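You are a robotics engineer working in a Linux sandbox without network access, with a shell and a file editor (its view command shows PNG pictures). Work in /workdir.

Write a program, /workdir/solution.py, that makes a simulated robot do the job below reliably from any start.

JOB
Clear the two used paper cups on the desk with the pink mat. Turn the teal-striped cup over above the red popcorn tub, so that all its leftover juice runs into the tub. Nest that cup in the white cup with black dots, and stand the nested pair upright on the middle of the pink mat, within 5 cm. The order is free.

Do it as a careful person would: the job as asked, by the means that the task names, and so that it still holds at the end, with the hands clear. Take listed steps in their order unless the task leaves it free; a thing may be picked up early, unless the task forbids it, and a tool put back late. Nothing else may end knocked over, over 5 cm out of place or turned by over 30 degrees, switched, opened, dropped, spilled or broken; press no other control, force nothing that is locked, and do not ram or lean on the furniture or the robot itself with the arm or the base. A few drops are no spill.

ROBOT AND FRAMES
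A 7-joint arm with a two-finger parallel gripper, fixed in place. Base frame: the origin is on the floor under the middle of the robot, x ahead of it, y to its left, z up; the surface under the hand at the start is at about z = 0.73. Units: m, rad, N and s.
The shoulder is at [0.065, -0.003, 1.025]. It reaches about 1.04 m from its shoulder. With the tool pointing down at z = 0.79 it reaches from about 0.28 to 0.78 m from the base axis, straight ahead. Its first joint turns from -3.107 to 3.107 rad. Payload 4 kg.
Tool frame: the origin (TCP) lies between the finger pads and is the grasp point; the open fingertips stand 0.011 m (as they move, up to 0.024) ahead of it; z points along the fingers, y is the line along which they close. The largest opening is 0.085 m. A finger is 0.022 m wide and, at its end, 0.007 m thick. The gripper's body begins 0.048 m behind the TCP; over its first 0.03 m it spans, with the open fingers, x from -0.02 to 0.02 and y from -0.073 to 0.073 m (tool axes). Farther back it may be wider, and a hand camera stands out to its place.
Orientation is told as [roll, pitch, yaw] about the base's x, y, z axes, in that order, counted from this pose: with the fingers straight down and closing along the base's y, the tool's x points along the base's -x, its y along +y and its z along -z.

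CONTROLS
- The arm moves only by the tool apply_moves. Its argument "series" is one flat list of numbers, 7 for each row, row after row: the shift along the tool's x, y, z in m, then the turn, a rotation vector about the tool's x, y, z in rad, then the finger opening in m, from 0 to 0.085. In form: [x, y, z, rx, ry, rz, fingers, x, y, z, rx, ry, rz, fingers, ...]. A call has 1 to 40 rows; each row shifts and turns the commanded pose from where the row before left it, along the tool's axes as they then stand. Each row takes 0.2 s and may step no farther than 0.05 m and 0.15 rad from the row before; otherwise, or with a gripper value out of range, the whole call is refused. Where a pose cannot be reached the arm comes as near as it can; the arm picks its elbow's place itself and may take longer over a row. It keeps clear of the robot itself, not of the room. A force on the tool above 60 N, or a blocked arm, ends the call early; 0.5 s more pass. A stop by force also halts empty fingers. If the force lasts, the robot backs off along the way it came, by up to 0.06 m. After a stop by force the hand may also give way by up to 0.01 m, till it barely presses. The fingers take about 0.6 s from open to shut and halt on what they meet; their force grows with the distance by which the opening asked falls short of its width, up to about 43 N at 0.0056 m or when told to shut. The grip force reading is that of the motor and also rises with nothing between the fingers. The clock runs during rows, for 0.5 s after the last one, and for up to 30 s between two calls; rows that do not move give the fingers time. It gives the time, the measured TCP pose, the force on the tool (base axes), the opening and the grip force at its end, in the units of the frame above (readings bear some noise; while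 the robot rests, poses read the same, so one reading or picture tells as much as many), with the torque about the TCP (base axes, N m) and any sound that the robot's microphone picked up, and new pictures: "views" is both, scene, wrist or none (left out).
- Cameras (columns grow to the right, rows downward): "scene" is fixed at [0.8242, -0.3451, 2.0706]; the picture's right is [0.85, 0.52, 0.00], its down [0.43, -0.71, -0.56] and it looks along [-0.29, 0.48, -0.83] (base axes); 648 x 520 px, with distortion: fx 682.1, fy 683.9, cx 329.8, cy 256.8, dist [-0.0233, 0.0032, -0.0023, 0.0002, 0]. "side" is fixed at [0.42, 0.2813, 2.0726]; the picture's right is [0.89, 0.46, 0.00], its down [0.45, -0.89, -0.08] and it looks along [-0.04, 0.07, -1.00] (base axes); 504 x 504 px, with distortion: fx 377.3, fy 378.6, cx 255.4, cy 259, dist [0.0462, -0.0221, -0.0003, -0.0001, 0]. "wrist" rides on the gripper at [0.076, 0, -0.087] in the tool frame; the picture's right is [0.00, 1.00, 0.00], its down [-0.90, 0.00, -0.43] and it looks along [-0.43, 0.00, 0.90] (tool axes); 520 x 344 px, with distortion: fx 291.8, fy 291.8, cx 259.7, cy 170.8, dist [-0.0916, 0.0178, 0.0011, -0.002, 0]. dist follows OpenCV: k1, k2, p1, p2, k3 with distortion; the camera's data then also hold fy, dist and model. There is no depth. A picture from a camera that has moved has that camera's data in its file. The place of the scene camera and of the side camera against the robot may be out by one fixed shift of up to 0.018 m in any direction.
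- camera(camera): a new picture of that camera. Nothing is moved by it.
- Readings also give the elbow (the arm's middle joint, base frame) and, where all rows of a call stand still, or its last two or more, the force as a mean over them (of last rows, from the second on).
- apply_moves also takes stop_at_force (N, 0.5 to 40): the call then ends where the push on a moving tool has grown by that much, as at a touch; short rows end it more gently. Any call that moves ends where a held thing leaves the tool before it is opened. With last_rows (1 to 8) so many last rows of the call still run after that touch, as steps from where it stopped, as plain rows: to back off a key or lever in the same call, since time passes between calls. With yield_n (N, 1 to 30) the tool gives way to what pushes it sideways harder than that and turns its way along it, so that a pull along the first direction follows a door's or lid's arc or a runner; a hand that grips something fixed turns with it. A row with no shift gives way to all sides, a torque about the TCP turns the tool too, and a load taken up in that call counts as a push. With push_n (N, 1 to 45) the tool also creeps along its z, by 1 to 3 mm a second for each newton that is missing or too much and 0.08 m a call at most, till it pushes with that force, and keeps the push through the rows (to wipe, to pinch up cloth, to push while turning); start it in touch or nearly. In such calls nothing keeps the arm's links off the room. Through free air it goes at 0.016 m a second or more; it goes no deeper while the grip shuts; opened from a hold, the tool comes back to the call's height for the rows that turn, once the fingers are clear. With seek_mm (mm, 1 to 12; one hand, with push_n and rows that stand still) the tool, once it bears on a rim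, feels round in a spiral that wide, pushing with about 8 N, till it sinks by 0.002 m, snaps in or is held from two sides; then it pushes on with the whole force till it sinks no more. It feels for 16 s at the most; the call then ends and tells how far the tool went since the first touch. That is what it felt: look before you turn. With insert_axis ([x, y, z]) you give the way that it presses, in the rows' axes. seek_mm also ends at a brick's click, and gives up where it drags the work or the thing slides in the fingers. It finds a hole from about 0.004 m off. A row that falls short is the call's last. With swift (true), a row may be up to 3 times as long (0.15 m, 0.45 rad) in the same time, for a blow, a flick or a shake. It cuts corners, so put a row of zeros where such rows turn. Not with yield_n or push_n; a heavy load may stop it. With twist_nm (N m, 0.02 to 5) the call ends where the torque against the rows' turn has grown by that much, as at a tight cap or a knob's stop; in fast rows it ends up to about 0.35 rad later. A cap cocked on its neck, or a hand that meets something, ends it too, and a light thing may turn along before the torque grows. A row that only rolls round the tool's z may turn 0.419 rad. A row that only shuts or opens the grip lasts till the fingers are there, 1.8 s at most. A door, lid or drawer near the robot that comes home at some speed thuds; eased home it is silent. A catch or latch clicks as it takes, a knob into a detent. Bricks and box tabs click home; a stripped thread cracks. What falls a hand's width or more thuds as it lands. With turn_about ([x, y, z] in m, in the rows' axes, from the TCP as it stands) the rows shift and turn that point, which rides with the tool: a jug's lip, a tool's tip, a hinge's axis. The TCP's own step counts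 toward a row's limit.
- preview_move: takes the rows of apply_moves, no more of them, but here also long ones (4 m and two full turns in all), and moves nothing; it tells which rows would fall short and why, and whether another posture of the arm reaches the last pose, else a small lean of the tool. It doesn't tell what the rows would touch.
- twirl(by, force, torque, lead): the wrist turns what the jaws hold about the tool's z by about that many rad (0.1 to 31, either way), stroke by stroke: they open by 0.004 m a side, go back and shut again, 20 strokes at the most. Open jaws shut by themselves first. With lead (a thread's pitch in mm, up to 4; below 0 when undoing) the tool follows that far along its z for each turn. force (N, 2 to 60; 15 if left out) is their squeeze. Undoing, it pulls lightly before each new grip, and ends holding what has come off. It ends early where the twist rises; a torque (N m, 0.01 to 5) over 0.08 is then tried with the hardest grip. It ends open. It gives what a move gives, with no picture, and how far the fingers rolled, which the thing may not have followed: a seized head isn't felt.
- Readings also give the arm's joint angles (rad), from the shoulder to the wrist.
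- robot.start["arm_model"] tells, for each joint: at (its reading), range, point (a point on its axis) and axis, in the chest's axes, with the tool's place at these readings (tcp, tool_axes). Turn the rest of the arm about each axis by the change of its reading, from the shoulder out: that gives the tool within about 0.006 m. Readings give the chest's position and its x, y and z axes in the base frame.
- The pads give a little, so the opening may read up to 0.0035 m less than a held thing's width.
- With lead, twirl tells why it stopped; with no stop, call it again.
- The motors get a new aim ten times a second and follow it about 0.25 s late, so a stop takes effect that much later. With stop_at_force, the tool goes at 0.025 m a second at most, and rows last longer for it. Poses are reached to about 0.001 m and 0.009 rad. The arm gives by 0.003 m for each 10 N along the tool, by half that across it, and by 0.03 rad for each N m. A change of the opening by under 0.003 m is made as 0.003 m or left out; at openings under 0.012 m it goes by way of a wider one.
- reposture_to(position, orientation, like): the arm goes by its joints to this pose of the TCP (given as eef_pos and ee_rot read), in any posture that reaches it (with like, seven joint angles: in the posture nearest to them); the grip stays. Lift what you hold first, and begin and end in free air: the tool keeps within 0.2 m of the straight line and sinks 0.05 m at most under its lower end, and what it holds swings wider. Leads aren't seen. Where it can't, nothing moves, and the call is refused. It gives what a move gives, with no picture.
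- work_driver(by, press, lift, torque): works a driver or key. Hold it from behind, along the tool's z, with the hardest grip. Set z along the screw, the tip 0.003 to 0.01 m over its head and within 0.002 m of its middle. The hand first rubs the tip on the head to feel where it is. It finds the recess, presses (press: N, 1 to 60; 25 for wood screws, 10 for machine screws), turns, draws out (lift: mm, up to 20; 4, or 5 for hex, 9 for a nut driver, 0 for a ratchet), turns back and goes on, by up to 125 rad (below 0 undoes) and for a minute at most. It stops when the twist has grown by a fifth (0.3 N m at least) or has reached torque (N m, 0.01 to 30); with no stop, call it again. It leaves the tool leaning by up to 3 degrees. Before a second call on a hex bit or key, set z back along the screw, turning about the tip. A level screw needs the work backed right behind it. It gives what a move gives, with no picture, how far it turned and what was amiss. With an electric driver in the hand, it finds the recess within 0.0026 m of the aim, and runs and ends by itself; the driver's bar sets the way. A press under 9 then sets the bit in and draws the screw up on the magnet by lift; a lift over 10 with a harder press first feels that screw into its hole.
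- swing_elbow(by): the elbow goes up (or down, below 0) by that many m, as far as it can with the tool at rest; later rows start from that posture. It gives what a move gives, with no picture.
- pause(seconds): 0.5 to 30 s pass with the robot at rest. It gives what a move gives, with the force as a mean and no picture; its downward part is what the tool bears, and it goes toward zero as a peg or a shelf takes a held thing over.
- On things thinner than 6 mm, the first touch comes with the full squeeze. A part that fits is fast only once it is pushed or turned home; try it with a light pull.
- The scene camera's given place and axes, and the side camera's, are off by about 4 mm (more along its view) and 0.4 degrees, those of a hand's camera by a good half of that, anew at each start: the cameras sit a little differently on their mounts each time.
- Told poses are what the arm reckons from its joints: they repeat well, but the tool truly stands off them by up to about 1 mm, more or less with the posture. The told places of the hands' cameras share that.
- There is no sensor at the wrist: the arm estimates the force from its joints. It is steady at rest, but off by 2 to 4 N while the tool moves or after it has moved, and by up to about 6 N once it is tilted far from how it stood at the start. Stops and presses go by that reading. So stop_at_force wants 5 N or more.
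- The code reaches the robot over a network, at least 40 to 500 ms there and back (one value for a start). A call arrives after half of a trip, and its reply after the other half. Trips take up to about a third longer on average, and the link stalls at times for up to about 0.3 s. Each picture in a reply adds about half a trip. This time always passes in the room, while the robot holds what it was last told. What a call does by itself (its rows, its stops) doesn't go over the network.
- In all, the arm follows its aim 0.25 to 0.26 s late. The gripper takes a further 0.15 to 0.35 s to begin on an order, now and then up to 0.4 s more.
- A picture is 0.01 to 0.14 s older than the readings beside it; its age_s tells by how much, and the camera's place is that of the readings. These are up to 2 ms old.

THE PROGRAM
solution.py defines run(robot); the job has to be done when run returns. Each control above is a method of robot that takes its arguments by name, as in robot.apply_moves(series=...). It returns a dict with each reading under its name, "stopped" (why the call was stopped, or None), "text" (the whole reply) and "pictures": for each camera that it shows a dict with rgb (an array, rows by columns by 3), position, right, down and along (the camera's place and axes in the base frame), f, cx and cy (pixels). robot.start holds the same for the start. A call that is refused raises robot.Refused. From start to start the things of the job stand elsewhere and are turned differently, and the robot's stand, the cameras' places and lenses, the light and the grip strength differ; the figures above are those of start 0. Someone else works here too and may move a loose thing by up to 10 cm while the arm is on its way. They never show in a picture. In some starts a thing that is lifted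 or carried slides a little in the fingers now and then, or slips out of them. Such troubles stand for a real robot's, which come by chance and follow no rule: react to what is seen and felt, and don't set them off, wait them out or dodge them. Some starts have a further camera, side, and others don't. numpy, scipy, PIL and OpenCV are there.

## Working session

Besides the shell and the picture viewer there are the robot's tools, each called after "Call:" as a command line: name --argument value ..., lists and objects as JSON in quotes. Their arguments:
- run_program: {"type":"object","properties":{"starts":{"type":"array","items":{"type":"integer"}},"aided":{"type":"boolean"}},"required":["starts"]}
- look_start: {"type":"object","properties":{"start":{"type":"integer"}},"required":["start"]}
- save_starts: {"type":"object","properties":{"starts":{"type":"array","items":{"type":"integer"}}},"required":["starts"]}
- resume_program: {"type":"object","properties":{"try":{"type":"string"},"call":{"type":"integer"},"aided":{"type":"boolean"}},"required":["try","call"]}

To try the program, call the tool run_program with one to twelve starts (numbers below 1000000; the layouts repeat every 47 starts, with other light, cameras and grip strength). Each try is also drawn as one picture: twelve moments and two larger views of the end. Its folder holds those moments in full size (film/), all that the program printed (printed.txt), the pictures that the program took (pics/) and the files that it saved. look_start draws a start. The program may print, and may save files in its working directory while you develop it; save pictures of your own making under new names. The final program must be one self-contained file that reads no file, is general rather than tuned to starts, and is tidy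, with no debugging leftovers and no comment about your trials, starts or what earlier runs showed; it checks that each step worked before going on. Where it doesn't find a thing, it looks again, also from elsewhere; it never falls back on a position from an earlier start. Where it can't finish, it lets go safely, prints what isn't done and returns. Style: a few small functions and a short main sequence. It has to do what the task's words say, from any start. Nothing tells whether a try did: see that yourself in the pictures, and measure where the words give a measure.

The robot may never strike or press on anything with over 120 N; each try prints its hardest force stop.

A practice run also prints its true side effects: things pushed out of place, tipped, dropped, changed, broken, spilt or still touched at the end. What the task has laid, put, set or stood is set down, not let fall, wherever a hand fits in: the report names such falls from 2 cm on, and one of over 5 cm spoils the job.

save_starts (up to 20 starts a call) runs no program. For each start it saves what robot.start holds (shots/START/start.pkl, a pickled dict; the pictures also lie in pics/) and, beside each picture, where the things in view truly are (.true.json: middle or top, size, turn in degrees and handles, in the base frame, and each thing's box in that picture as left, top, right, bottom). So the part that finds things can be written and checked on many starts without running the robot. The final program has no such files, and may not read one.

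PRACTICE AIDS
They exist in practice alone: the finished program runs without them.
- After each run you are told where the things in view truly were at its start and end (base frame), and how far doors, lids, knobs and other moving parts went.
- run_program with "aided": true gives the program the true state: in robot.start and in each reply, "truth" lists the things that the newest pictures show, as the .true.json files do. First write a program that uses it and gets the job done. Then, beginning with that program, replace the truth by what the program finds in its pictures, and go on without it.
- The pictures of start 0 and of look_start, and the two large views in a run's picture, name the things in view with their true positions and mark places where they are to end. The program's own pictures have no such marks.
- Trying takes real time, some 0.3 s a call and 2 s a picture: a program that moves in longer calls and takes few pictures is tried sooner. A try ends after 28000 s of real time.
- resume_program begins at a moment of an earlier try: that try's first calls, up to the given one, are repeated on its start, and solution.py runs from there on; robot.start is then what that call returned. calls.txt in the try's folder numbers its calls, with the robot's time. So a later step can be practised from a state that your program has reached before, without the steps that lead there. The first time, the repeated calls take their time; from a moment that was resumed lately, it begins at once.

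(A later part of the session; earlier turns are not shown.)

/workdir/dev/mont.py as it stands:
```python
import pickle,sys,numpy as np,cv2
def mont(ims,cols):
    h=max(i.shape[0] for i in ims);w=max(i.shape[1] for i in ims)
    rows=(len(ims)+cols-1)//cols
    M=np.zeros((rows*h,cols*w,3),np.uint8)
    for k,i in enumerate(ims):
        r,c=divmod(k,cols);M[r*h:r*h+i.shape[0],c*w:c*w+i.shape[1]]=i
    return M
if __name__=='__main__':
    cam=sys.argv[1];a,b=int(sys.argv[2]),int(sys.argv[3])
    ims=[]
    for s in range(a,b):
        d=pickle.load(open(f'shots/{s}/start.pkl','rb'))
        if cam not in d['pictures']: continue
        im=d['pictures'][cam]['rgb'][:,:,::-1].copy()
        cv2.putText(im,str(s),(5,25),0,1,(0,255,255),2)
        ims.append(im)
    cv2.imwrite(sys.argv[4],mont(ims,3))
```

```bash
cd /workdir && cat dev/main.py
```

```text
"""Empty the teal-striped cup into the popcorn tub and nest it in the dotted cup on the middle of the pink mat."""
import cv2
import numpy as np
from scipy.spatial.transform import Rotation

UP = np.array([0.0, 0.0, 1.0])
FLAT = np.array([1.0, 1.0, 0.0])

# The things (m). A cup or the tub is known by the centre of its rim.
DESK_Z, MAT_Z, MAT_SIZE = 0.73, 0.733, (0.50, 0.72)
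CUP_R, CUP_FOOT_R, CUP_H = 0.0375, 0.027, 0.07
RADIUS = {"teal": CUP_R, "dotted": CUP_R, "tub": 0.0645}
HEIGHT = {"teal": CUP_H, "dotted": CUP_H, "tub": 0.11}
WORKSPACE, WORKSPACE_R = np.array([0.4, 0.1, 0.0]), 0.85

# The arm: link lengths, the joint ranges that plans keep to, and the hand as balls (x, y, z, radius; tool frame).
SHOULDER, UPPER_ARM, FOREARM, HAND = np.array([0.06, 0.0, 1.025]), 0.421, 0.314, 0.309
JOINT_LOW = np.array([-2.9, -2.0, -1.0, 0.55, -2.6, -1.85, -2.8])
JOINT_HIGH = np.array([2.9, 2.0, 1.0, 2.38, 2.6, 1.85, 2.8])
BALLS = np.array([(x, side * y, z, r) for side in (-1, 1) for x, y, z, r in [
    (0, .046, .003, .012), (0, .05, -.022, .015), (0, .055, -.06, .021), (0, .035, -.09, .025),
    (.076, .005, -.1, .025), (.06, .025, -.16, .025), (0, 0, -.1, .04), (0, 0, -.14, .046),
    (0, 0, -.19, .048), (0, 0, -.25, .05), (0, 0, -.31, .055)]])
TOOL_DOWN = np.diag([-1.0, 1.0, -1.0])
HEADINGS = np.radians(np.arange(-180, 180, 6))
PITCH, TRAVEL_Z, OPEN = np.radians(30), 0.945, 0.085

# Grips as (depth of the TCP under the rim, opening). The body grip leaves the lip free for pouring;
# the rim grip lets the cup go deep into another. Both squeeze the paper by about 4 N.
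BODY_GRIP, RIM_GRIP = (0.018, 0.066), (0.0, 0.0685)
NEST_GAP = 0.018


class Trouble(Exception):
    """A step did not work out; missing names a thing that has to be searched for anew."""

    def __init__(self, message, missing=None):
        super().__init__(message)
        self.missing = missing


# ---------------------------------------------------------------- geometry and planning

def turn(vector):
    return Rotation.from_rotvec(vector).as_matrix()


def ahead(heading):
    return np.array([np.cos(heading), np.sin(heading), 0.0])


def bearing(vector):
    return np.arctan2(vector[1], vector[0])


def apart(a, b):
    return np.linalg.norm((a - b)[:2])


def at_height(point, z):
    return np.array([point[0], point[1], z])


def facing(heading, pitch=PITCH, roll=0.0):
    """Tool axes with the fingers towards heading, pitched down, and the hand camera on top."""
    return Rotation.from_euler("ZYZ", [heading, np.pi / 2 + pitch, roll + np.pi]).as_matrix()


def joints(p, R):
    """Joint angles of the elbow-up posture for a tool pose."""
    roll = np.arctan2(-R[2, 1], R[2, 0])
    d = p - HAND * R[:, 2] - SHOULDER
    bend = np.arccos(np.clip((d @ d - UPPER_ARM ** 2 - FOREARM ** 2) / (2 * UPPER_ARM * FOREARM), -1, 1))
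    lean = np.arctan2(np.hypot(*d[:2]), d[2]) - np.arctan2(FOREARM * np.sin(bend), UPPER_ARM + FOREARM * np.cos(bend))
    forearm = Rotation.from_euler("ZY", [bearing(d), lean + bend]).as_matrix()
    wrist = forearm.T @ R @ turn((np.pi - roll) * UP)
    a, b, c = np.arctan2(wrist[1, 2], wrist[0, 2]), np.arccos(wrist[2, 2]), np.arctan2(wrist[2, 1], -wrist[2, 0])
    if abs(c) > np.pi / 2:
        a, b, c = a - np.pi * np.sign(a), -b, c - np.pi * np.sign(c)
    return np.array([bearing(d), lean, 0.0, bend, -a, b, -c - roll])


def clearance(way, obstacles):
    """The least gap between the hand, at the poses of a way, and upright things given as (rim, radius)."""
    balls = np.array([p + BALLS[:, :3] @ R.T for p, R in way])
    gaps = [np.hypot(np.maximum(np.linalg.norm((balls - rim) * FLAT, axis=2) - radius, 0),
                     np.maximum(balls[..., 2] - rim[2], 0)) - BALLS[:, 3] for rim, radius in obstacles]
    return np.min(gaps, initial=1.0)


def best_way(ways, obstacles, open_side):
    """The key of the way that is in easy reach, clears the obstacles and keeps the wrist to the open side."""
    def cost(way):
        q = np.array([joints(p, R) for p, R in way])
        excess = np.maximum(JOINT_LOW - q, q - JOINT_HIGH).max()
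        gap = clearance(way, obstacles)
        return (30 * max(excess, 0) + 2 * max(excess + 0.15, 0) + 300 * max(0.012 - gap, 0) + 25 * max(0.05 - gap, 0)
                + 0.25 * np.abs(q[:, 4]).max() + 0.2 * way[-1][1][:, 2] @ open_side)
    return min(ways, key=lambda key: cost(ways[key]))


def grip_pose(rim, heading, depth):
    return rim - depth * UP + 0.003 * ahead(heading), facing(heading)


def pick_way(rim, heading, depth):
    """Poses to take a cup: look at it, close in, pass its rim, grip it, lift it."""
    p, R = grip_pose(rim, heading, depth)
    near = at_height(p - 0.07 * ahead(heading), rim[2] + 0.03)
    return [(at_height(p - 0.11 * ahead(heading), TRAVEL_Z), R), (near, R), (p - 0.035 * R[:, 2], R), (p, R),
            (at_height(p, TRAVEL_Z), R)]


def nest_way(rim, heading, side):
    """Poses to nest a held cup: see the other cup past it, hover, enter."""
    p, R = grip_pose(rim + NEST_GAP * UP, heading, RIM_GRIP[0])
    above = p + (CUP_H + 0.003) * UP
    return [(above - 0.1 * ahead(heading) + side * 0.11 * R[:, 1], R), (above, R), (p, R)]


def pour_way(tub, heading, side):
    """Poses that roll a held cup upside down with its lip over the tub's middle and the hand just clear of the tub."""
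    p, R = grip_pose(np.zeros(3), heading, BODY_GRIP[0])
    rim, axis, way = -R.T @ p, R.T @ UP, []
    for degrees in range(5, 166, 5):
        R = facing(heading, np.interp(degrees, (110, 165), (PITCH, -PITCH / 2)), side * np.radians(degrees))
        up = R @ axis
        slope = (up * up[2] - UP) / np.hypot(*up[:2])
        lip = R @ rim + CUP_R * slope
        foot = R @ rim - CUP_H * up + CUP_FOOT_R * slope
        lowest = min(lip[2], foot[2], (BALLS[:, :3] @ R[2] - BALLS[:, 3]).min())
        way.append((tub - 0.012 * ahead(bearing(up)) - lip * FLAT + (0.02 - lowest) * UP, R))
    return way


# ---------------------------------------------------------------- vision

def colours(pic, points):
    """The picture's colours at a grid of base-frame points; NaN outside of it."""
    x, y, z = np.moveaxis((points - pic["position"]) @ np.c_[pic["right"], pic["down"], pic["along"]], -1, 0)
    x, y = x / np.maximum(z, 1e-3), y / np.maximum(z, 1e-3)
    k1, k2, p1, p2, k3 = pic.get("dist", np.zeros(5))
    s = np.minimum(x * x + y * y, 2.0)
    k = 1 + s * (k1 + s * (k2 + s * k3))
    u = pic["cx"] + pic["f"] * (x * k + 2 * p1 * x * y + p2 * (s + 2 * x * x))
    v = pic["cy"] + pic.get("fy", pic["f"]) * (y * k + 2 * p2 * x * y + p1 * (s + 2 * y * y))
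    rows, columns = pic["rgb"].shape[:2]
    rgb = cv2.remap(pic["rgb"].astype(np.float32) + 1, u.astype(np.float32), v.astype(np.float32), cv2.INTER_LINEAR)
    rgb[(s >= 2) | (u < 0) | (u > columns - 1) | (v < 0) | (v > rows - 1)] = np.nan
    return rgb


def grid(centre, half, cell):
    steps = cell * np.arange(-round(half / cell), round(half / cell) + 1)
    x, y = np.meshgrid(steps, steps)
    return centre + np.dstack([x, y, 0 * x])


def circles(pic, centre, reach, radius, cell):
    """Yields (place, score from 0 to 1) of level circles of a radius within reach of centre, the clearest first."""
    points = grid(centre, reach + radius + 5 * cell, cell)
    top_view = np.log(cv2.GaussianBlur(colours(pic, points), (0, 0), 0.8) + 20)
    top_view = top_view @ np.float32([[1, 1.5, 1], [1, -1.5, 1], [1, 0, -2]]) / 2
    slope = np.nan_to_num(cv2.Sobel(top_view, -1, 1, 0) + 1j * cv2.Sobel(top_view, -1, 0, 1)) / 8
    edge = (slope ** 2).sum(2) / ((abs(slope) ** 2).sum(2) + 0.03 ** 2)
    x, y, _ = np.moveaxis(grid(np.zeros(3), radius + 4 * cell, cell), -1, 0)
    ring = np.exp(-((np.hypot(x, y) - radius) / max(cell, 0.0015)) ** 2)
    ring = ring / ring.sum() * np.exp(2j * np.arctan2(y, x))
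    score = cv2.filter2D(edge.real, -1, ring.real) + cv2.filter2D(edge.imag, -1, ring.imag)
    score[np.linalg.norm(points - centre, axis=2) > reach] = 0
    while score.max() > 0:
        peak = np.unravel_index(score.argmax(), score.shape)
        yield points[peak], score[peak]
        score[np.linalg.norm(points - points[peak], axis=2) < 1.4 * radius] = 0


def wall(pic, rim, radius, angles, depths):
    """Red, green and blue samples of a tapered wall; angle 0 is the side towards the camera."""
    angle, depth = np.meshgrid(bearing(pic["position"] - rim) + np.linspace(*angles, 36), np.linspace(*depths, 12))
    r = radius - depth * (CUP_R - CUP_FOOT_R) / CUP_H
    rgb = colours(pic, rim + np.dstack([r * np.cos(angle), r * np.sin(angle), -depth])).reshape(-1, 3)
    return rgb[np.isfinite(rgb[:, 0])].T


def is_red(r, g, b):
    return (r > 1.33 * np.maximum(g, b)) & (b > 0.8 * g)


def reds_only(pic):
    """The picture with all that is red in one flat colour, and the rest black."""
    red = is_red(*np.moveaxis(cv2.GaussianBlur(pic["rgb"] + 8.0, (0, 0), 1), -1, 0))
    return {**pic, "rgb": red[..., None] * np.array([255, 0, 0])}


def looks_like(pic, kind, rim):
    """Whether the walls under a rim have the colours of that kind of thing."""
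    if kind == "tub":
        red = is_red(*wall(pic, rim, RADIUS[kind] - 0.005, (-np.pi, np.pi), (0, 0.008)))
        return red.size > 100 and red.mean() > 0.25
    inside = wall(pic, rim, CUP_R, (np.pi - 0.8, np.pi + 0.8), (0.005, 0.018))
    outside = wall(pic, rim, CUP_R, (-0.8, 0.8), (0.015, 0.06))
    slant = apart(pic["position"], rim) / (pic["position"] - rim)[2]
    if slant < 0.26 or min(inside.shape[1], outside.shape[1]) < 200:
        return False
    paper = np.median(inside, axis=1)
    if paper.min() < 0.7 * paper.max() or paper.max() < 70:
        return False
    teal = np.mean(outside[1] / outside[0] > 1.1 * max(paper[1] / paper[0], 1))
    shade = outside.sum(0)
    dots = slant < 0.45 or np.percentile(shade, 3) < 0.85 * np.median(shade)
    return teal > 0.1 if kind == "teal" else teal < 0.02 and dots


def spot(pic, kind, centre, reach, least):
    """The rim of the clearest thing of that kind within reach of centre, or None."""
    for rim, score in circles(pic, centre, reach, RADIUS[kind], 0.003):
        if score < least:
            return None
        if looks_like(pic, kind, rim):
            return next(circles(pic, rim, 0.005, RADIUS[kind], 0.0007), (rim,))[0]


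def pink_area(pic, points):
    r, g, b = np.moveaxis(cv2.GaussianBlur(colours(pic, points), (0, 0), 1), -1, 0)
    pink = (r + b > 2.2 * g) & (r > 1.05 * g) & (b > 0.9 * g) & (g > 60) & (r < 1.7 * g)
    return cv2.morphologyEx(pink.astype(np.uint8), cv2.MORPH_OPEN, np.ones((7, 7)))


def mat_corners(pics):
    """The corners of the mat from as few of the pictures as show its whole extent, or None."""
    points, pink = grid(at_height(WORKSPACE, MAT_Z), 1.2, 0.004), 0
    for pic in pics:
        pink = pink | pink_area(pic, points)
        count, labels, stats, _ = cv2.connectedComponentsWithStats(pink)
        pieces = sorted(range(1, count), key=lambda i: -stats[i, cv2.CC_STAT_AREA])
        for n in range(1, min(len(pieces), 3) + 1):
            box = cv2.minAreaRect(np.float32(points[np.isin(labels, pieces[:n])][:, :2]))
            if np.allclose(sorted(box[1]), MAT_SIZE, atol=0.035):
                return cv2.boxPoints(box)


def finger_offset(pic, p, R):
    """How far to the side the hand camera shows the fingers' plane of symmetry."""
    y, z = np.meshgrid(np.linspace(-0.07, 0.07, 281), np.linspace(-0.025, 0.01, 36))
    shade = np.log(colours(pic, p + np.dstack([0 * y, y, z]) @ R.T).sum(2))
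    mirrored = -sum(np.convolve(row, row) for row in np.nan_to_num(np.gradient(shade, axis=1)))
    return 0.00025 * (mirrored[280 - 32:280 + 33].argmax() - 32)


def has_juice(pic, rim):
    r, g, b = np.moveaxis(colours(pic, grid(rim - 0.06 * UP, 0.016, 0.002)), -1, 0)
    return np.mean((b < 0.45 * r) & (r > g)) > 0.2


# ---------------------------------------------------------------- the robot

class Arm:
    """Moves the tool through base-frame poses (position, axes)."""

    def __init__(self, robot):
        self.robot, self.reading, self.opening = robot, robot.start, OPEN
        self.held, self.offsets = None, []

    def pose(self):
        turned = Rotation.from_euler("xyz", self.reading["ee_rot"]).as_matrix()
        return np.array(self.reading["eef_pos"]), turned @ TOOL_DOWN

    def picture(self, camera="wrist"):
        pic = self.robot.camera(camera=camera)["pictures"][camera]
        if camera != "wrist":
            return pic
        self.offsets.append(finger_offset(pic, *self.pose()))
        return {**pic, "position": pic["position"] - np.median(self.offsets) * np.asarray(pic["right"])}

    def fingers(self, opening, rows=5):
        """Sets the opening and gives the fingers time until their readings are steady."""
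        self.opening = opening
        for _ in range(5):
            before = self.reading["width"]
            self.reading = self.robot.apply_moves(series=[0, 0, 0, 0, 0, 0, opening] * rows)
            steady = abs(self.reading["width"] - (OPEN if opening == OPEN else before)) < 0.0007
            if steady and not self.reading["stopped"]:
                return
            rows = 2

    def gripping(self):
        return self.reading["finger_force"] > 1.2

    def check_grip(self):
        if self.held and (self.reading["stopped"] or not self.gripping()):
            self.fingers(self.opening, 2)
            if not self.gripping():
                self.held = None
                raise Trouble("the cup slipped out of the fingers")

    def follow(self, way, step=0.045, angle=0.13):
        """Goes through the poses in straight steps; raises Trouble if stopped, or if a held cup is lost."""
        (p, R), steps = self.pose(), []
        for q, Q in way:
            spin = Rotation.from_matrix(R.T @ Q).as_rotvec()
            n = int(np.ceil(max(np.linalg.norm(q - p) / step, np.linalg.norm(spin) / angle, 1)))
            steps += [(p + (q - p) * i / n, R @ turn(spin * i / n)) for i in range(1, n + 1)]
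            p, R = q, Q
        for _ in range(6):
            (p, R), rows = self.pose(), []
            for q, Q in steps[:40]:
                rows += [*R.T @ (q - p), *Rotation.from_matrix(R.T @ Q).as_rotvec(), self.opening]
                p, R = q, Q
            self.reading = self.robot.apply_moves(series=[float(x) for x in rows])
            stop, (p, R) = self.reading["stopped"], self.pose()
            misses = [np.linalg.norm(q - p) + 0.1 * np.linalg.norm(Q - R) for q, Q in steps[:40]]
            self.check_grip()
            if stop and "left the tool" in stop:
                steps = steps[int(np.argmin(misses)):]
            elif stop or misses[-1] > 0.015:
                raise Trouble(f"the arm did not get there ({stop})")
            else:
                steps = steps[40:]
            if not steps:
                return
        raise Trouble("the move was stopped again and again")

    def rise(self):
        """Goes straight up to travel height and levels the hand."""
        p, R = self.pose()
        high, level = at_height(p, max(p[2], TRAVEL_Z)), facing(bearing(R[:, 2]))
        if high[2] > p[2] + 0.005 or self.held and not np.allclose(R, level, atol=0.05):
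            self.follow([(high, R), (high, level if self.held else R)], step=0.03)

    def swing(self, p, R):
        """Goes by the joints to a pose in the elbow-up posture. Returns whether the arm found a way."""
        try:
            self.reading = self.robot.reposture_to(
                position=p.tolist(), like=joints(p, R).tolist(),
                orientation=Rotation.from_matrix(R @ TOOL_DOWN).as_euler("xyz").tolist())
        except self.robot.Refused:
            return False
        self.check_grip()
        return not self.reading["stopped"]

    def travel(self, p, R):
        """Goes over everything to a pose, the wrist on an arc round the shoulder, in hops that keep the hand level."""
        def polar(p, R):
            wrist = p - HAND * R[:, 2] - SHOULDER
            off = (bearing(R[:, 2]) - bearing(wrist) + np.pi) % (2 * np.pi) - np.pi
            return np.array([np.hypot(*wrist[:2]), bearing(wrist), off, max(p[2], TRAVEL_Z)])
        self.rise()
        way = []
        for reach, azimuth, off, z in np.linspace(polar(*self.pose()), polar(p, R), 40):
            Q = facing(azimuth + off)
            way.append((at_height(SHOULDER + reach * ahead(azimuth) + HAND * Q[:, 2], z), Q))
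        for pose, following in zip(way, way[1:] + [None]):
            if following is None or np.abs(joints(*following) - self.reading["joint angles"]).max() > 0.7:
                if not self.swing(*pose):
                    self.follow([pose], step=0.025)
        self.follow([(p, R)], step=0.025)

    def take_posture(self, azimuth):
        """Brings the arm from any posture to the elbow-up one, high over the desk."""
        for offset, z in ((0, 1.1), (0, 1.2), (0.4, 1.15), (-0.4, 1.15)):
            if self.swing(at_height(0.7 * ahead(azimuth + offset), z), facing(azimuth + offset)):
                return
        raise Trouble("the arm finds no way to its working posture")


class Desk:
    """Where the things are, as last seen."""

    def __init__(self, arm):
        self.arm, self.at, self.corners = arm, {}, None
        self.bias = np.zeros(3)

    def views(self, fixed=True):
        """Yields pictures of the desk: from the fixed cameras, then from the hand, sweeping over it."""
        for camera in ("scene", "side"):
            if fixed and camera in self.arm.robot.start["pictures"]:
                yield self.arm.picture(camera)
        for azimuth in (0.3, 0.85, 1.3, -0.25, -0.8):
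            for reach, pitch in ((0.5, 1.1), (0.66, 0.7)):
                self.arm.rise()
                if self.arm.swing(at_height(reach * ahead(azimuth), 1.12), facing(azimuth, pitch)):
                    yield self.arm.picture()

    def search(self, kind, fixed=True):
        for pic in self.views(fixed):
            rim = spot(pic, kind, at_height(WORKSPACE, DESK_Z + HEIGHT[kind]), WORKSPACE_R, 0.5 if fixed else 0.7)
            if rim is not None:
                self.at[kind] = self.standing(kind, rim)
                return
        raise Trouble(f"the {kind} one is nowhere to be seen standing")

    def survey(self):
        self.corners = mat_corners(self.views())
        if self.corners is None:
            raise Trouble("the pink mat is nowhere to be seen")
        for kind in RADIUS:
            self.search(kind)

    def middle(self):
        return at_height(self.corners.mean(0) + self.bias[:2], MAT_Z)

    def standing(self, kind, place):
        """The rim of a thing that stands at a place, on the mat or on the bare desk."""
        on_mat = cv2.pointPolygonTest(self.corners, (place - self.bias)[:2].tolist(), False) > 0
        return at_height(place, (MAT_Z if on_mat else DESK_Z) + HEIGHT[kind])

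    def look(self, scene=True):
        """Follows things that were moved and learns the scene camera's bias. Returns the kinds the hand camera saw."""
        wrist, scene = self.arm.picture(), self.arm.picture("scene") if scene else None
        corners = mat_corners([scene]) if scene else None
        if corners is not None:
            self.corners = corners
        seen = set()
        for kind in set(self.at) - {self.arm.held}:
            near = spot(wrist, kind, self.at[kind], 0.13, 0.6)
            far = spot(scene, kind, self.at[kind], 0.13, 0.58) if scene else None
            if near is not None:
                seen.add(kind)
                self.at[kind] = self.standing(kind, near)
                if far is not None and apart(near, far) < 0.04:
                    self.bias = near - far
            elif far is not None and apart(far + self.bias, self.at[kind]) > 0.015:
                self.at[kind] = self.standing(kind, far + self.bias)
        return seen

    def obstacles(self, *but):
        return [(rim, RADIUS[kind]) for kind, rim in self.at.items() if kind not in but]

    def plan(self, ways, *but):
        return best_way(ways, self.obstacles(*but), ahead(bearing(self.at["tub"] - self.middle())))


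# ---------------------------------------------------------------- the job

def inspect(arm, desk, kind, depth):
    """Brings the hand to where it sees a cup well and has a clear way to it. Returns that way's heading."""
    for misses in range(6):
        expected = desk.at[kind]
        heading = desk.plan({h: pick_way(expected, h, depth) for h in HEADINGS}, kind)
        room = clearance(pick_way(expected, heading, depth), desk.obstacles(kind))
        arm.travel(*pick_way(expected, heading, depth)[0])
        seen = kind in desk.look()
        way = pick_way(desk.at[kind], heading, depth)
        if apart(desk.at[kind], expected) > 0.035 or clearance(way, desk.obstacles(kind)) < min(room - 0.004, 0.03):
            continue
        if seen:
            return heading
        desk.search(kind, fixed=misses % 2 == 0)
    raise Trouble(f"the {kind} cup was not where it seemed to be")


def pick(arm, desk, kind, grip):
    """Takes a cup between the fingers, making sure at each stage that it still stands there."""
    depth, opening = grip
    heading = inspect(arm, desk, kind, depth)
    rim = desk.at[kind]
    arm.follow(pick_way(rim, heading, depth)[1:2], step=0.03)
    if kind not in desk.look(scene=False) or apart(desk.at[kind], rim) > 0.005:
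        raise Trouble(f"the {kind} cup has moved")
    rim = desk.at[kind]
    way = pick_way(rim, heading, depth)
    arm.follow(way[2:4], step=0.015)
    place, score = next(circles(arm.picture(), rim, 0.02, CUP_R, 0.002), (rim, 0))
    if score < 0.4 or apart(place, rim) > 0.007:
        raise Trouble(f"the {kind} cup is not between the fingers")
    arm.fingers(opening)
    if arm.reading["finger_force"] < 2:
        arm.fingers(opening - 0.003)
    if not arm.gripping():
        raise Trouble(f"the fingers did not take the {kind} cup")
    arm.held = kind
    arm.follow([(way[3][0] + 0.015 * UP, way[3][1])], step=0.005)
    arm.picture()


def let_go(arm):
    arm.held = None
    arm.fingers(OPEN)
    p, R = arm.pose()
    arm.follow([(p + 0.04 * UP, R)], step=0.02)


def set_down(arm, desk, place, grip):
    """Stands the held cup at a place."""
    kind, rim = arm.held, desk.standing(arm.held, place)
    ways = {h: pick_way(rim + 0.0005 * UP, h, grip[0]) for h in HEADINGS}
    *_, (p, R), above = ways[desk.plan(ways, kind)]
    arm.travel(*above)
    arm.follow([(p + 0.02 * UP, R)], step=0.03)
    arm.picture()
    arm.follow([(p, R)], step=0.006)
    desk.at[kind] = rim
    let_go(arm)


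def centre_dotted(arm, desk):
    """Stands the dotted cup on the middle of the mat."""
    pick(arm, desk, "dotted", BODY_GRIP)
    set_down(arm, desk, desk.middle(), BODY_GRIP)
    inspect(arm, desk, "dotted", BODY_GRIP[0])
    if apart(desk.at["dotted"], desk.middle()) > 0.025:
        raise Trouble("the dotted cup is off the middle of the mat")


def pour(arm, desk):
    """Turns the held cup over above the tub, once the tub is seen under its lip."""
    for _ in range(4):
        tub = desk.at["tub"]
        ways = {(h, side): pour_way(tub, h, side) for h in HEADINGS[::2] for side in (-1, 1)}
        heading, side = desk.plan({key: way[::-3] for key, way in ways.items()}, "teal", "tub")
        way = ways[heading, side]
        level = (way[0][0], facing(heading))
        arm.travel(*level)
        arm.follow(way[:8], step=0.02, angle=0.09)
        found = spot(reds_only(arm.picture()), "tub", tub, 0.12, 0.17)
        if found is not None and apart(found, tub) < 0.015:
            way = pour_way(found, heading, side)
            arm.follow(way[7:22], step=0.02, angle=0.045)
            arm.picture()
            arm.follow(way[22:] + way[-1:] * 12, step=0.02, angle=0.09)
            arm.picture()
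            arm.follow(way[::-2] + [level])
            return
        arm.follow([level], angle=0.09)
        if found is None:
            break
        desk.at["tub"] = found
    raise Trouble("the tub was not under the cup", missing="tub")


def empty_teal(arm, desk):
    """Pours the juice into the tub and stands the teal cup beside the dotted one."""
    pick(arm, desk, "teal", BODY_GRIP)
    pour(arm, desk)
    p, R = arm.pose()
    if has_juice(arm.picture(), p + BODY_GRIP[0] * UP):
        raise Trouble("there is still juice in the teal cup")
    dotted = desk.at["dotted"]
    set_down(arm, desk, dotted + 0.16 * ahead(bearing(desk.at["tub"] - dotted)), BODY_GRIP)


def nest(arm, desk):
    """Lowers the teal cup into the dotted one."""
    pick(arm, desk, "teal", RIM_GRIP)
    for _ in range(4):
        expected = desk.at["dotted"]
        heading, side = desk.plan({(h, side): nest_way(expected, h, side) for h in HEADINGS for side in (-1, 1)},
                                  "teal", "dotted")
        arm.travel(*nest_way(expected, heading, side)[0])
        if "dotted" not in desk.look():
            raise Trouble("the dotted cup is not where it was", missing="dotted")
        if apart(desk.at["dotted"], expected) < 0.01:
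            break
    else:
        raise Trouble("the dotted cup does not stand still")
    _, above, inside = nest_way(desk.at["dotted"], heading, side)
    arm.follow([above], step=0.025)
    arm.picture()
    arm.follow([inside], step=0.007)
    arm.picture()
    let_go(arm)
    del desk.at["teal"]
    inspect(arm, desk, "dotted", BODY_GRIP[0])


def attempt(step, arm, desk, tries=5):
    for left in reversed(range(tries)):
        try:
            return step(arm, desk)
        except Trouble as trouble:
            print(f"{step.__name__}: {trouble}")
            if arm.held:
                arm.rise()
                set_down(arm, desk, desk.at[arm.held], BODY_GRIP)
            let_go(arm)
            arm.rise()
            if not left:
                raise
            if trouble.missing:
                desk.search(trouble.missing)


def run(robot):
    arm = Arm(robot)
    desk = Desk(arm)
    desk.survey()
    arm.take_posture(bearing(desk.at["dotted"]))
    for step in (centre_dotted, empty_teal, nest):
        attempt(step, arm, desk)
    print("done")
```

```bash
cd /workdir && cat dev/wrap.py dev/rec.py dev/pm.py; ls runs shots
```

```text
# ================= development logging only
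import pickle as _pk, sys as _sys
_run = run
class _Log:
    def __init__(s, robot):
        s._r = robot; s.start = robot.start; s.Refused = robot.Refused; s.rec = []; s.n = 0; s.f = open('trace.txt', 'w')
    def __getattr__(s, name):
        def call(**k):
            r = getattr(s._r, name)(**k); s.n += 1
            fr = _sys._getframe(1); st = []
            while fr and fr.f_code.co_name not in ('run', 'attempt'): st.append(fr.f_code.co_name); fr = fr.f_back
            line = '%d %s %s' % (s.n, '/'.join(st[::-1]), k.get('camera', len(k.get('series', [])) // 7))
            if 'eef_pos' in r:
                line += ' t%.1f %s w%.1f f%.1f Fz%.0f' % (r['time_s'], np.round(r['eef_pos'], 3).tolist(), 1000 * r['width'], r['finger_force'], r['ft_force'][2])
                if name != 'camera': line += ' q%s el%s' % (np.round(r['joint angles'], 1).tolist(), np.round(r['elbow'], 2).tolist())
            if r.get('stopped'): line += ' STOP ' + r['stopped'][:60]
            line += ''.join(' ##' + x for x in r['text'].split('\n') if 'sound' in x or 'heard' in x or 'short' in x)
            if name == 'camera' and 'truth' in r:
                line += ' T:' + ' '.join('%s%s/%d' % (t['name'][:1], t['centre'], t['tilt']) for t in r['truth'] if t['name'] in ('treat cup', 'popcorn tub'))
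            s.f.write(line + '\n'); s.f.flush()
            s.rec.append((s.n, name, '/'.join(st[::-1]), {a: b for a, b in r.items() if a != 'pictures'}, dict(_D[0].at) if _D else {}, list(r.get('pictures', {}))))
            return r
        return call
_D = []
_init = Desk.__init__
def _i(s, arm): _init(s, arm); _D.append(s)
Desk.__init__ = _i
def run(robot):
    r = _Log(robot)
    try: _run(r)
    finally: _pk.dump(r.rec, open('rec.pkl', 'wb'))
import sys,pickle,json,glob,os
sys.path.insert(0,'/workdir/dev')
from main import *
def load(run):
    """yields (n, where, camera, pic, last reading, truth, belief)"""
    rec=pickle.load(open(run+'/rec.pkl','rb'))
    files=sorted(f for f in glob.glob(run+'/pics/*.json') if 'true' not in f and not os.path.basename(f).startswith('000'))
    last=None;i=0
    for n,name,where,r,at,cams in rec:
        if 'eef_pos' in r: last=r
        for c in cams:
            while not files[i].endswith('_'+c+'.json'): i+=1
            f=files[i];i+=1
            pic={k:(np.array(v) if isinstance(v,list) else v) for k,v in json.load(open(f)).items()}
            pic['rgb']=cv2.imread(f[:-5]+'.png')[:,:,::-1].copy(); pic['file']=f[:-5]+'.png'
            yield n,where,c,pic,last,r.get('truth'),at
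def pose(l): return np.array(l['eef_pos']),Rotation.from_euler('xyz',l['ee_rot']).as_matrix()@TOOL_DOWN
import sys,glob,cv2
sys.path.insert(0,'/workdir/dev')
from mont import mont
fs=[]
for a in sys.argv[3:]: fs+=sorted(glob.glob(a))
ims=[]
for f in fs:
    im=cv2.imread(f); cv2.putText(im,f.split('/')[-1][:-4],(5,20),0,.6,(0,255,255),2); ims.append(im)
M=mont(ims,int(sys.argv[1])); s=float(sys.argv[2])
cv2.imwrite('/workdir/dev/m.png',cv2.resize(M,None,fx=s,fy=s,interpolation=cv2.INTER_AREA))
runs:
002_start0
003_start0
004_start0
005_start0
006_start0
007_start0
007_start4

shots:
0
1
10
11
12
13
14
15
16
17
18
19
2
3
4
5
6
7
8
9
```

```bash
cd /workdir && cat dev/main.py dev/wrap.py > solution.py && python3 -c "import solution"
```

```text
(no output)
```

Call:
run_program --starts '[0,4]' --aided true

```text
start 0: the program crashed; ended at 424 s after 271 calls; force stops 0; side effects: none; picture: runs/008_start0/film.png
truly, at the start (base frame, m): treat cup middle [0.553, 0.295, 0.765], turned 139.0 degrees; popcorn tub middle [0.544, 0.071, 0.785], turned 32.0 degrees; treat cup middle [0.693, 0.51, 0.765], turned 59.0 degrees; pink desk mat middle [0.216, 0.654, 0.731], turned 47.0 degrees
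truly, at the end (base frame, m): treat cup middle [0.289, 0.528, 0.768], turned -104.0 degrees; popcorn tub middle [0.544, 0.071, 0.785], turned 32.0 degrees; treat cup middle [0.212, 0.657, 0.768], turned 95.0 degrees; pink desk mat middle [0.216, 0.654, 0.731], turned 47.0 degrees
nest: the dotted cup is not where it was
nest: the dotted cup is not where it was
nest: the dotted cup is not where it was
nest: the dotted cup is not where it was
nest: the dotted cup is not where it was
Traceback (most recent call last):
  File "solution.py", line 622, in run
    try: _run(r)
         ~~~~^^^
  File "solution.py", line 589, in run
    attempt(step, arm, desk)
    ~~~~~~~^^^^^^^^^^^^^^^^^
  File "solution.py", line 569, in attempt
    return step(arm, desk)
  File "solution.py", line 551, in nest
    raise Trouble("the dotted cup is not where it was", missing="dotted")
<run_path>.Trouble: the dotted cup is not where it was

start 4: the program crashed; ended at 281 s after 173 calls; force stops 0; side effects: none; picture: runs/008_start4/film.png
truly, at the start (base frame, m): treat cup middle [0.331, 0.148, 0.765], turned 12.0 degrees; popcorn tub middle [0.605, -0.03, 0.785], turned 41.0 degrees; treat cup middle [0.538, 0.32, 0.765], turned -140.0 degrees; pink desk mat middle [0.18, 0.619, 0.731], turned 47.0 degrees
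truly, at the end (base frame, m): treat cup middle [0.171, 0.629, 0.793], turned -1.0 degrees; popcorn tub middle [0.605, -0.03, 0.785], turned 41.0 degrees; treat cup middle [0.171, 0.629, 0.768], turned -105.0 degrees; pink desk mat middle [0.18, 0.619, 0.731], turned 47.0 degrees
nest: the dotted cup was not where it seemed to be
Traceback (most recent call last):
  File "solution.py", line 622, in run
    try: _run(r)
         ~~~~^^^
  File "solution.py", line 589, in run
    attempt(step, arm, desk)
    ~~~~~~~^^^^^^^^^^^^^^^^^
  File "solution.py", line 569, in attempt
    return step(arm, desk)
  File "solution.py", line 544, in nest
    pick(arm, desk, "teal", RIM_GRIP)
    ~~~~^^^^^^^^^^^^^^^^^^^^^^^^^^^^^
  File "solution.py", line 455, in pick
    heading = inspect(arm, desk, kind, depth)
  File "solution.py", line 438, in inspect
    expected = desk.at[kind]
               ~~~~~~~^^^^^^
KeyError: 'teal'
```

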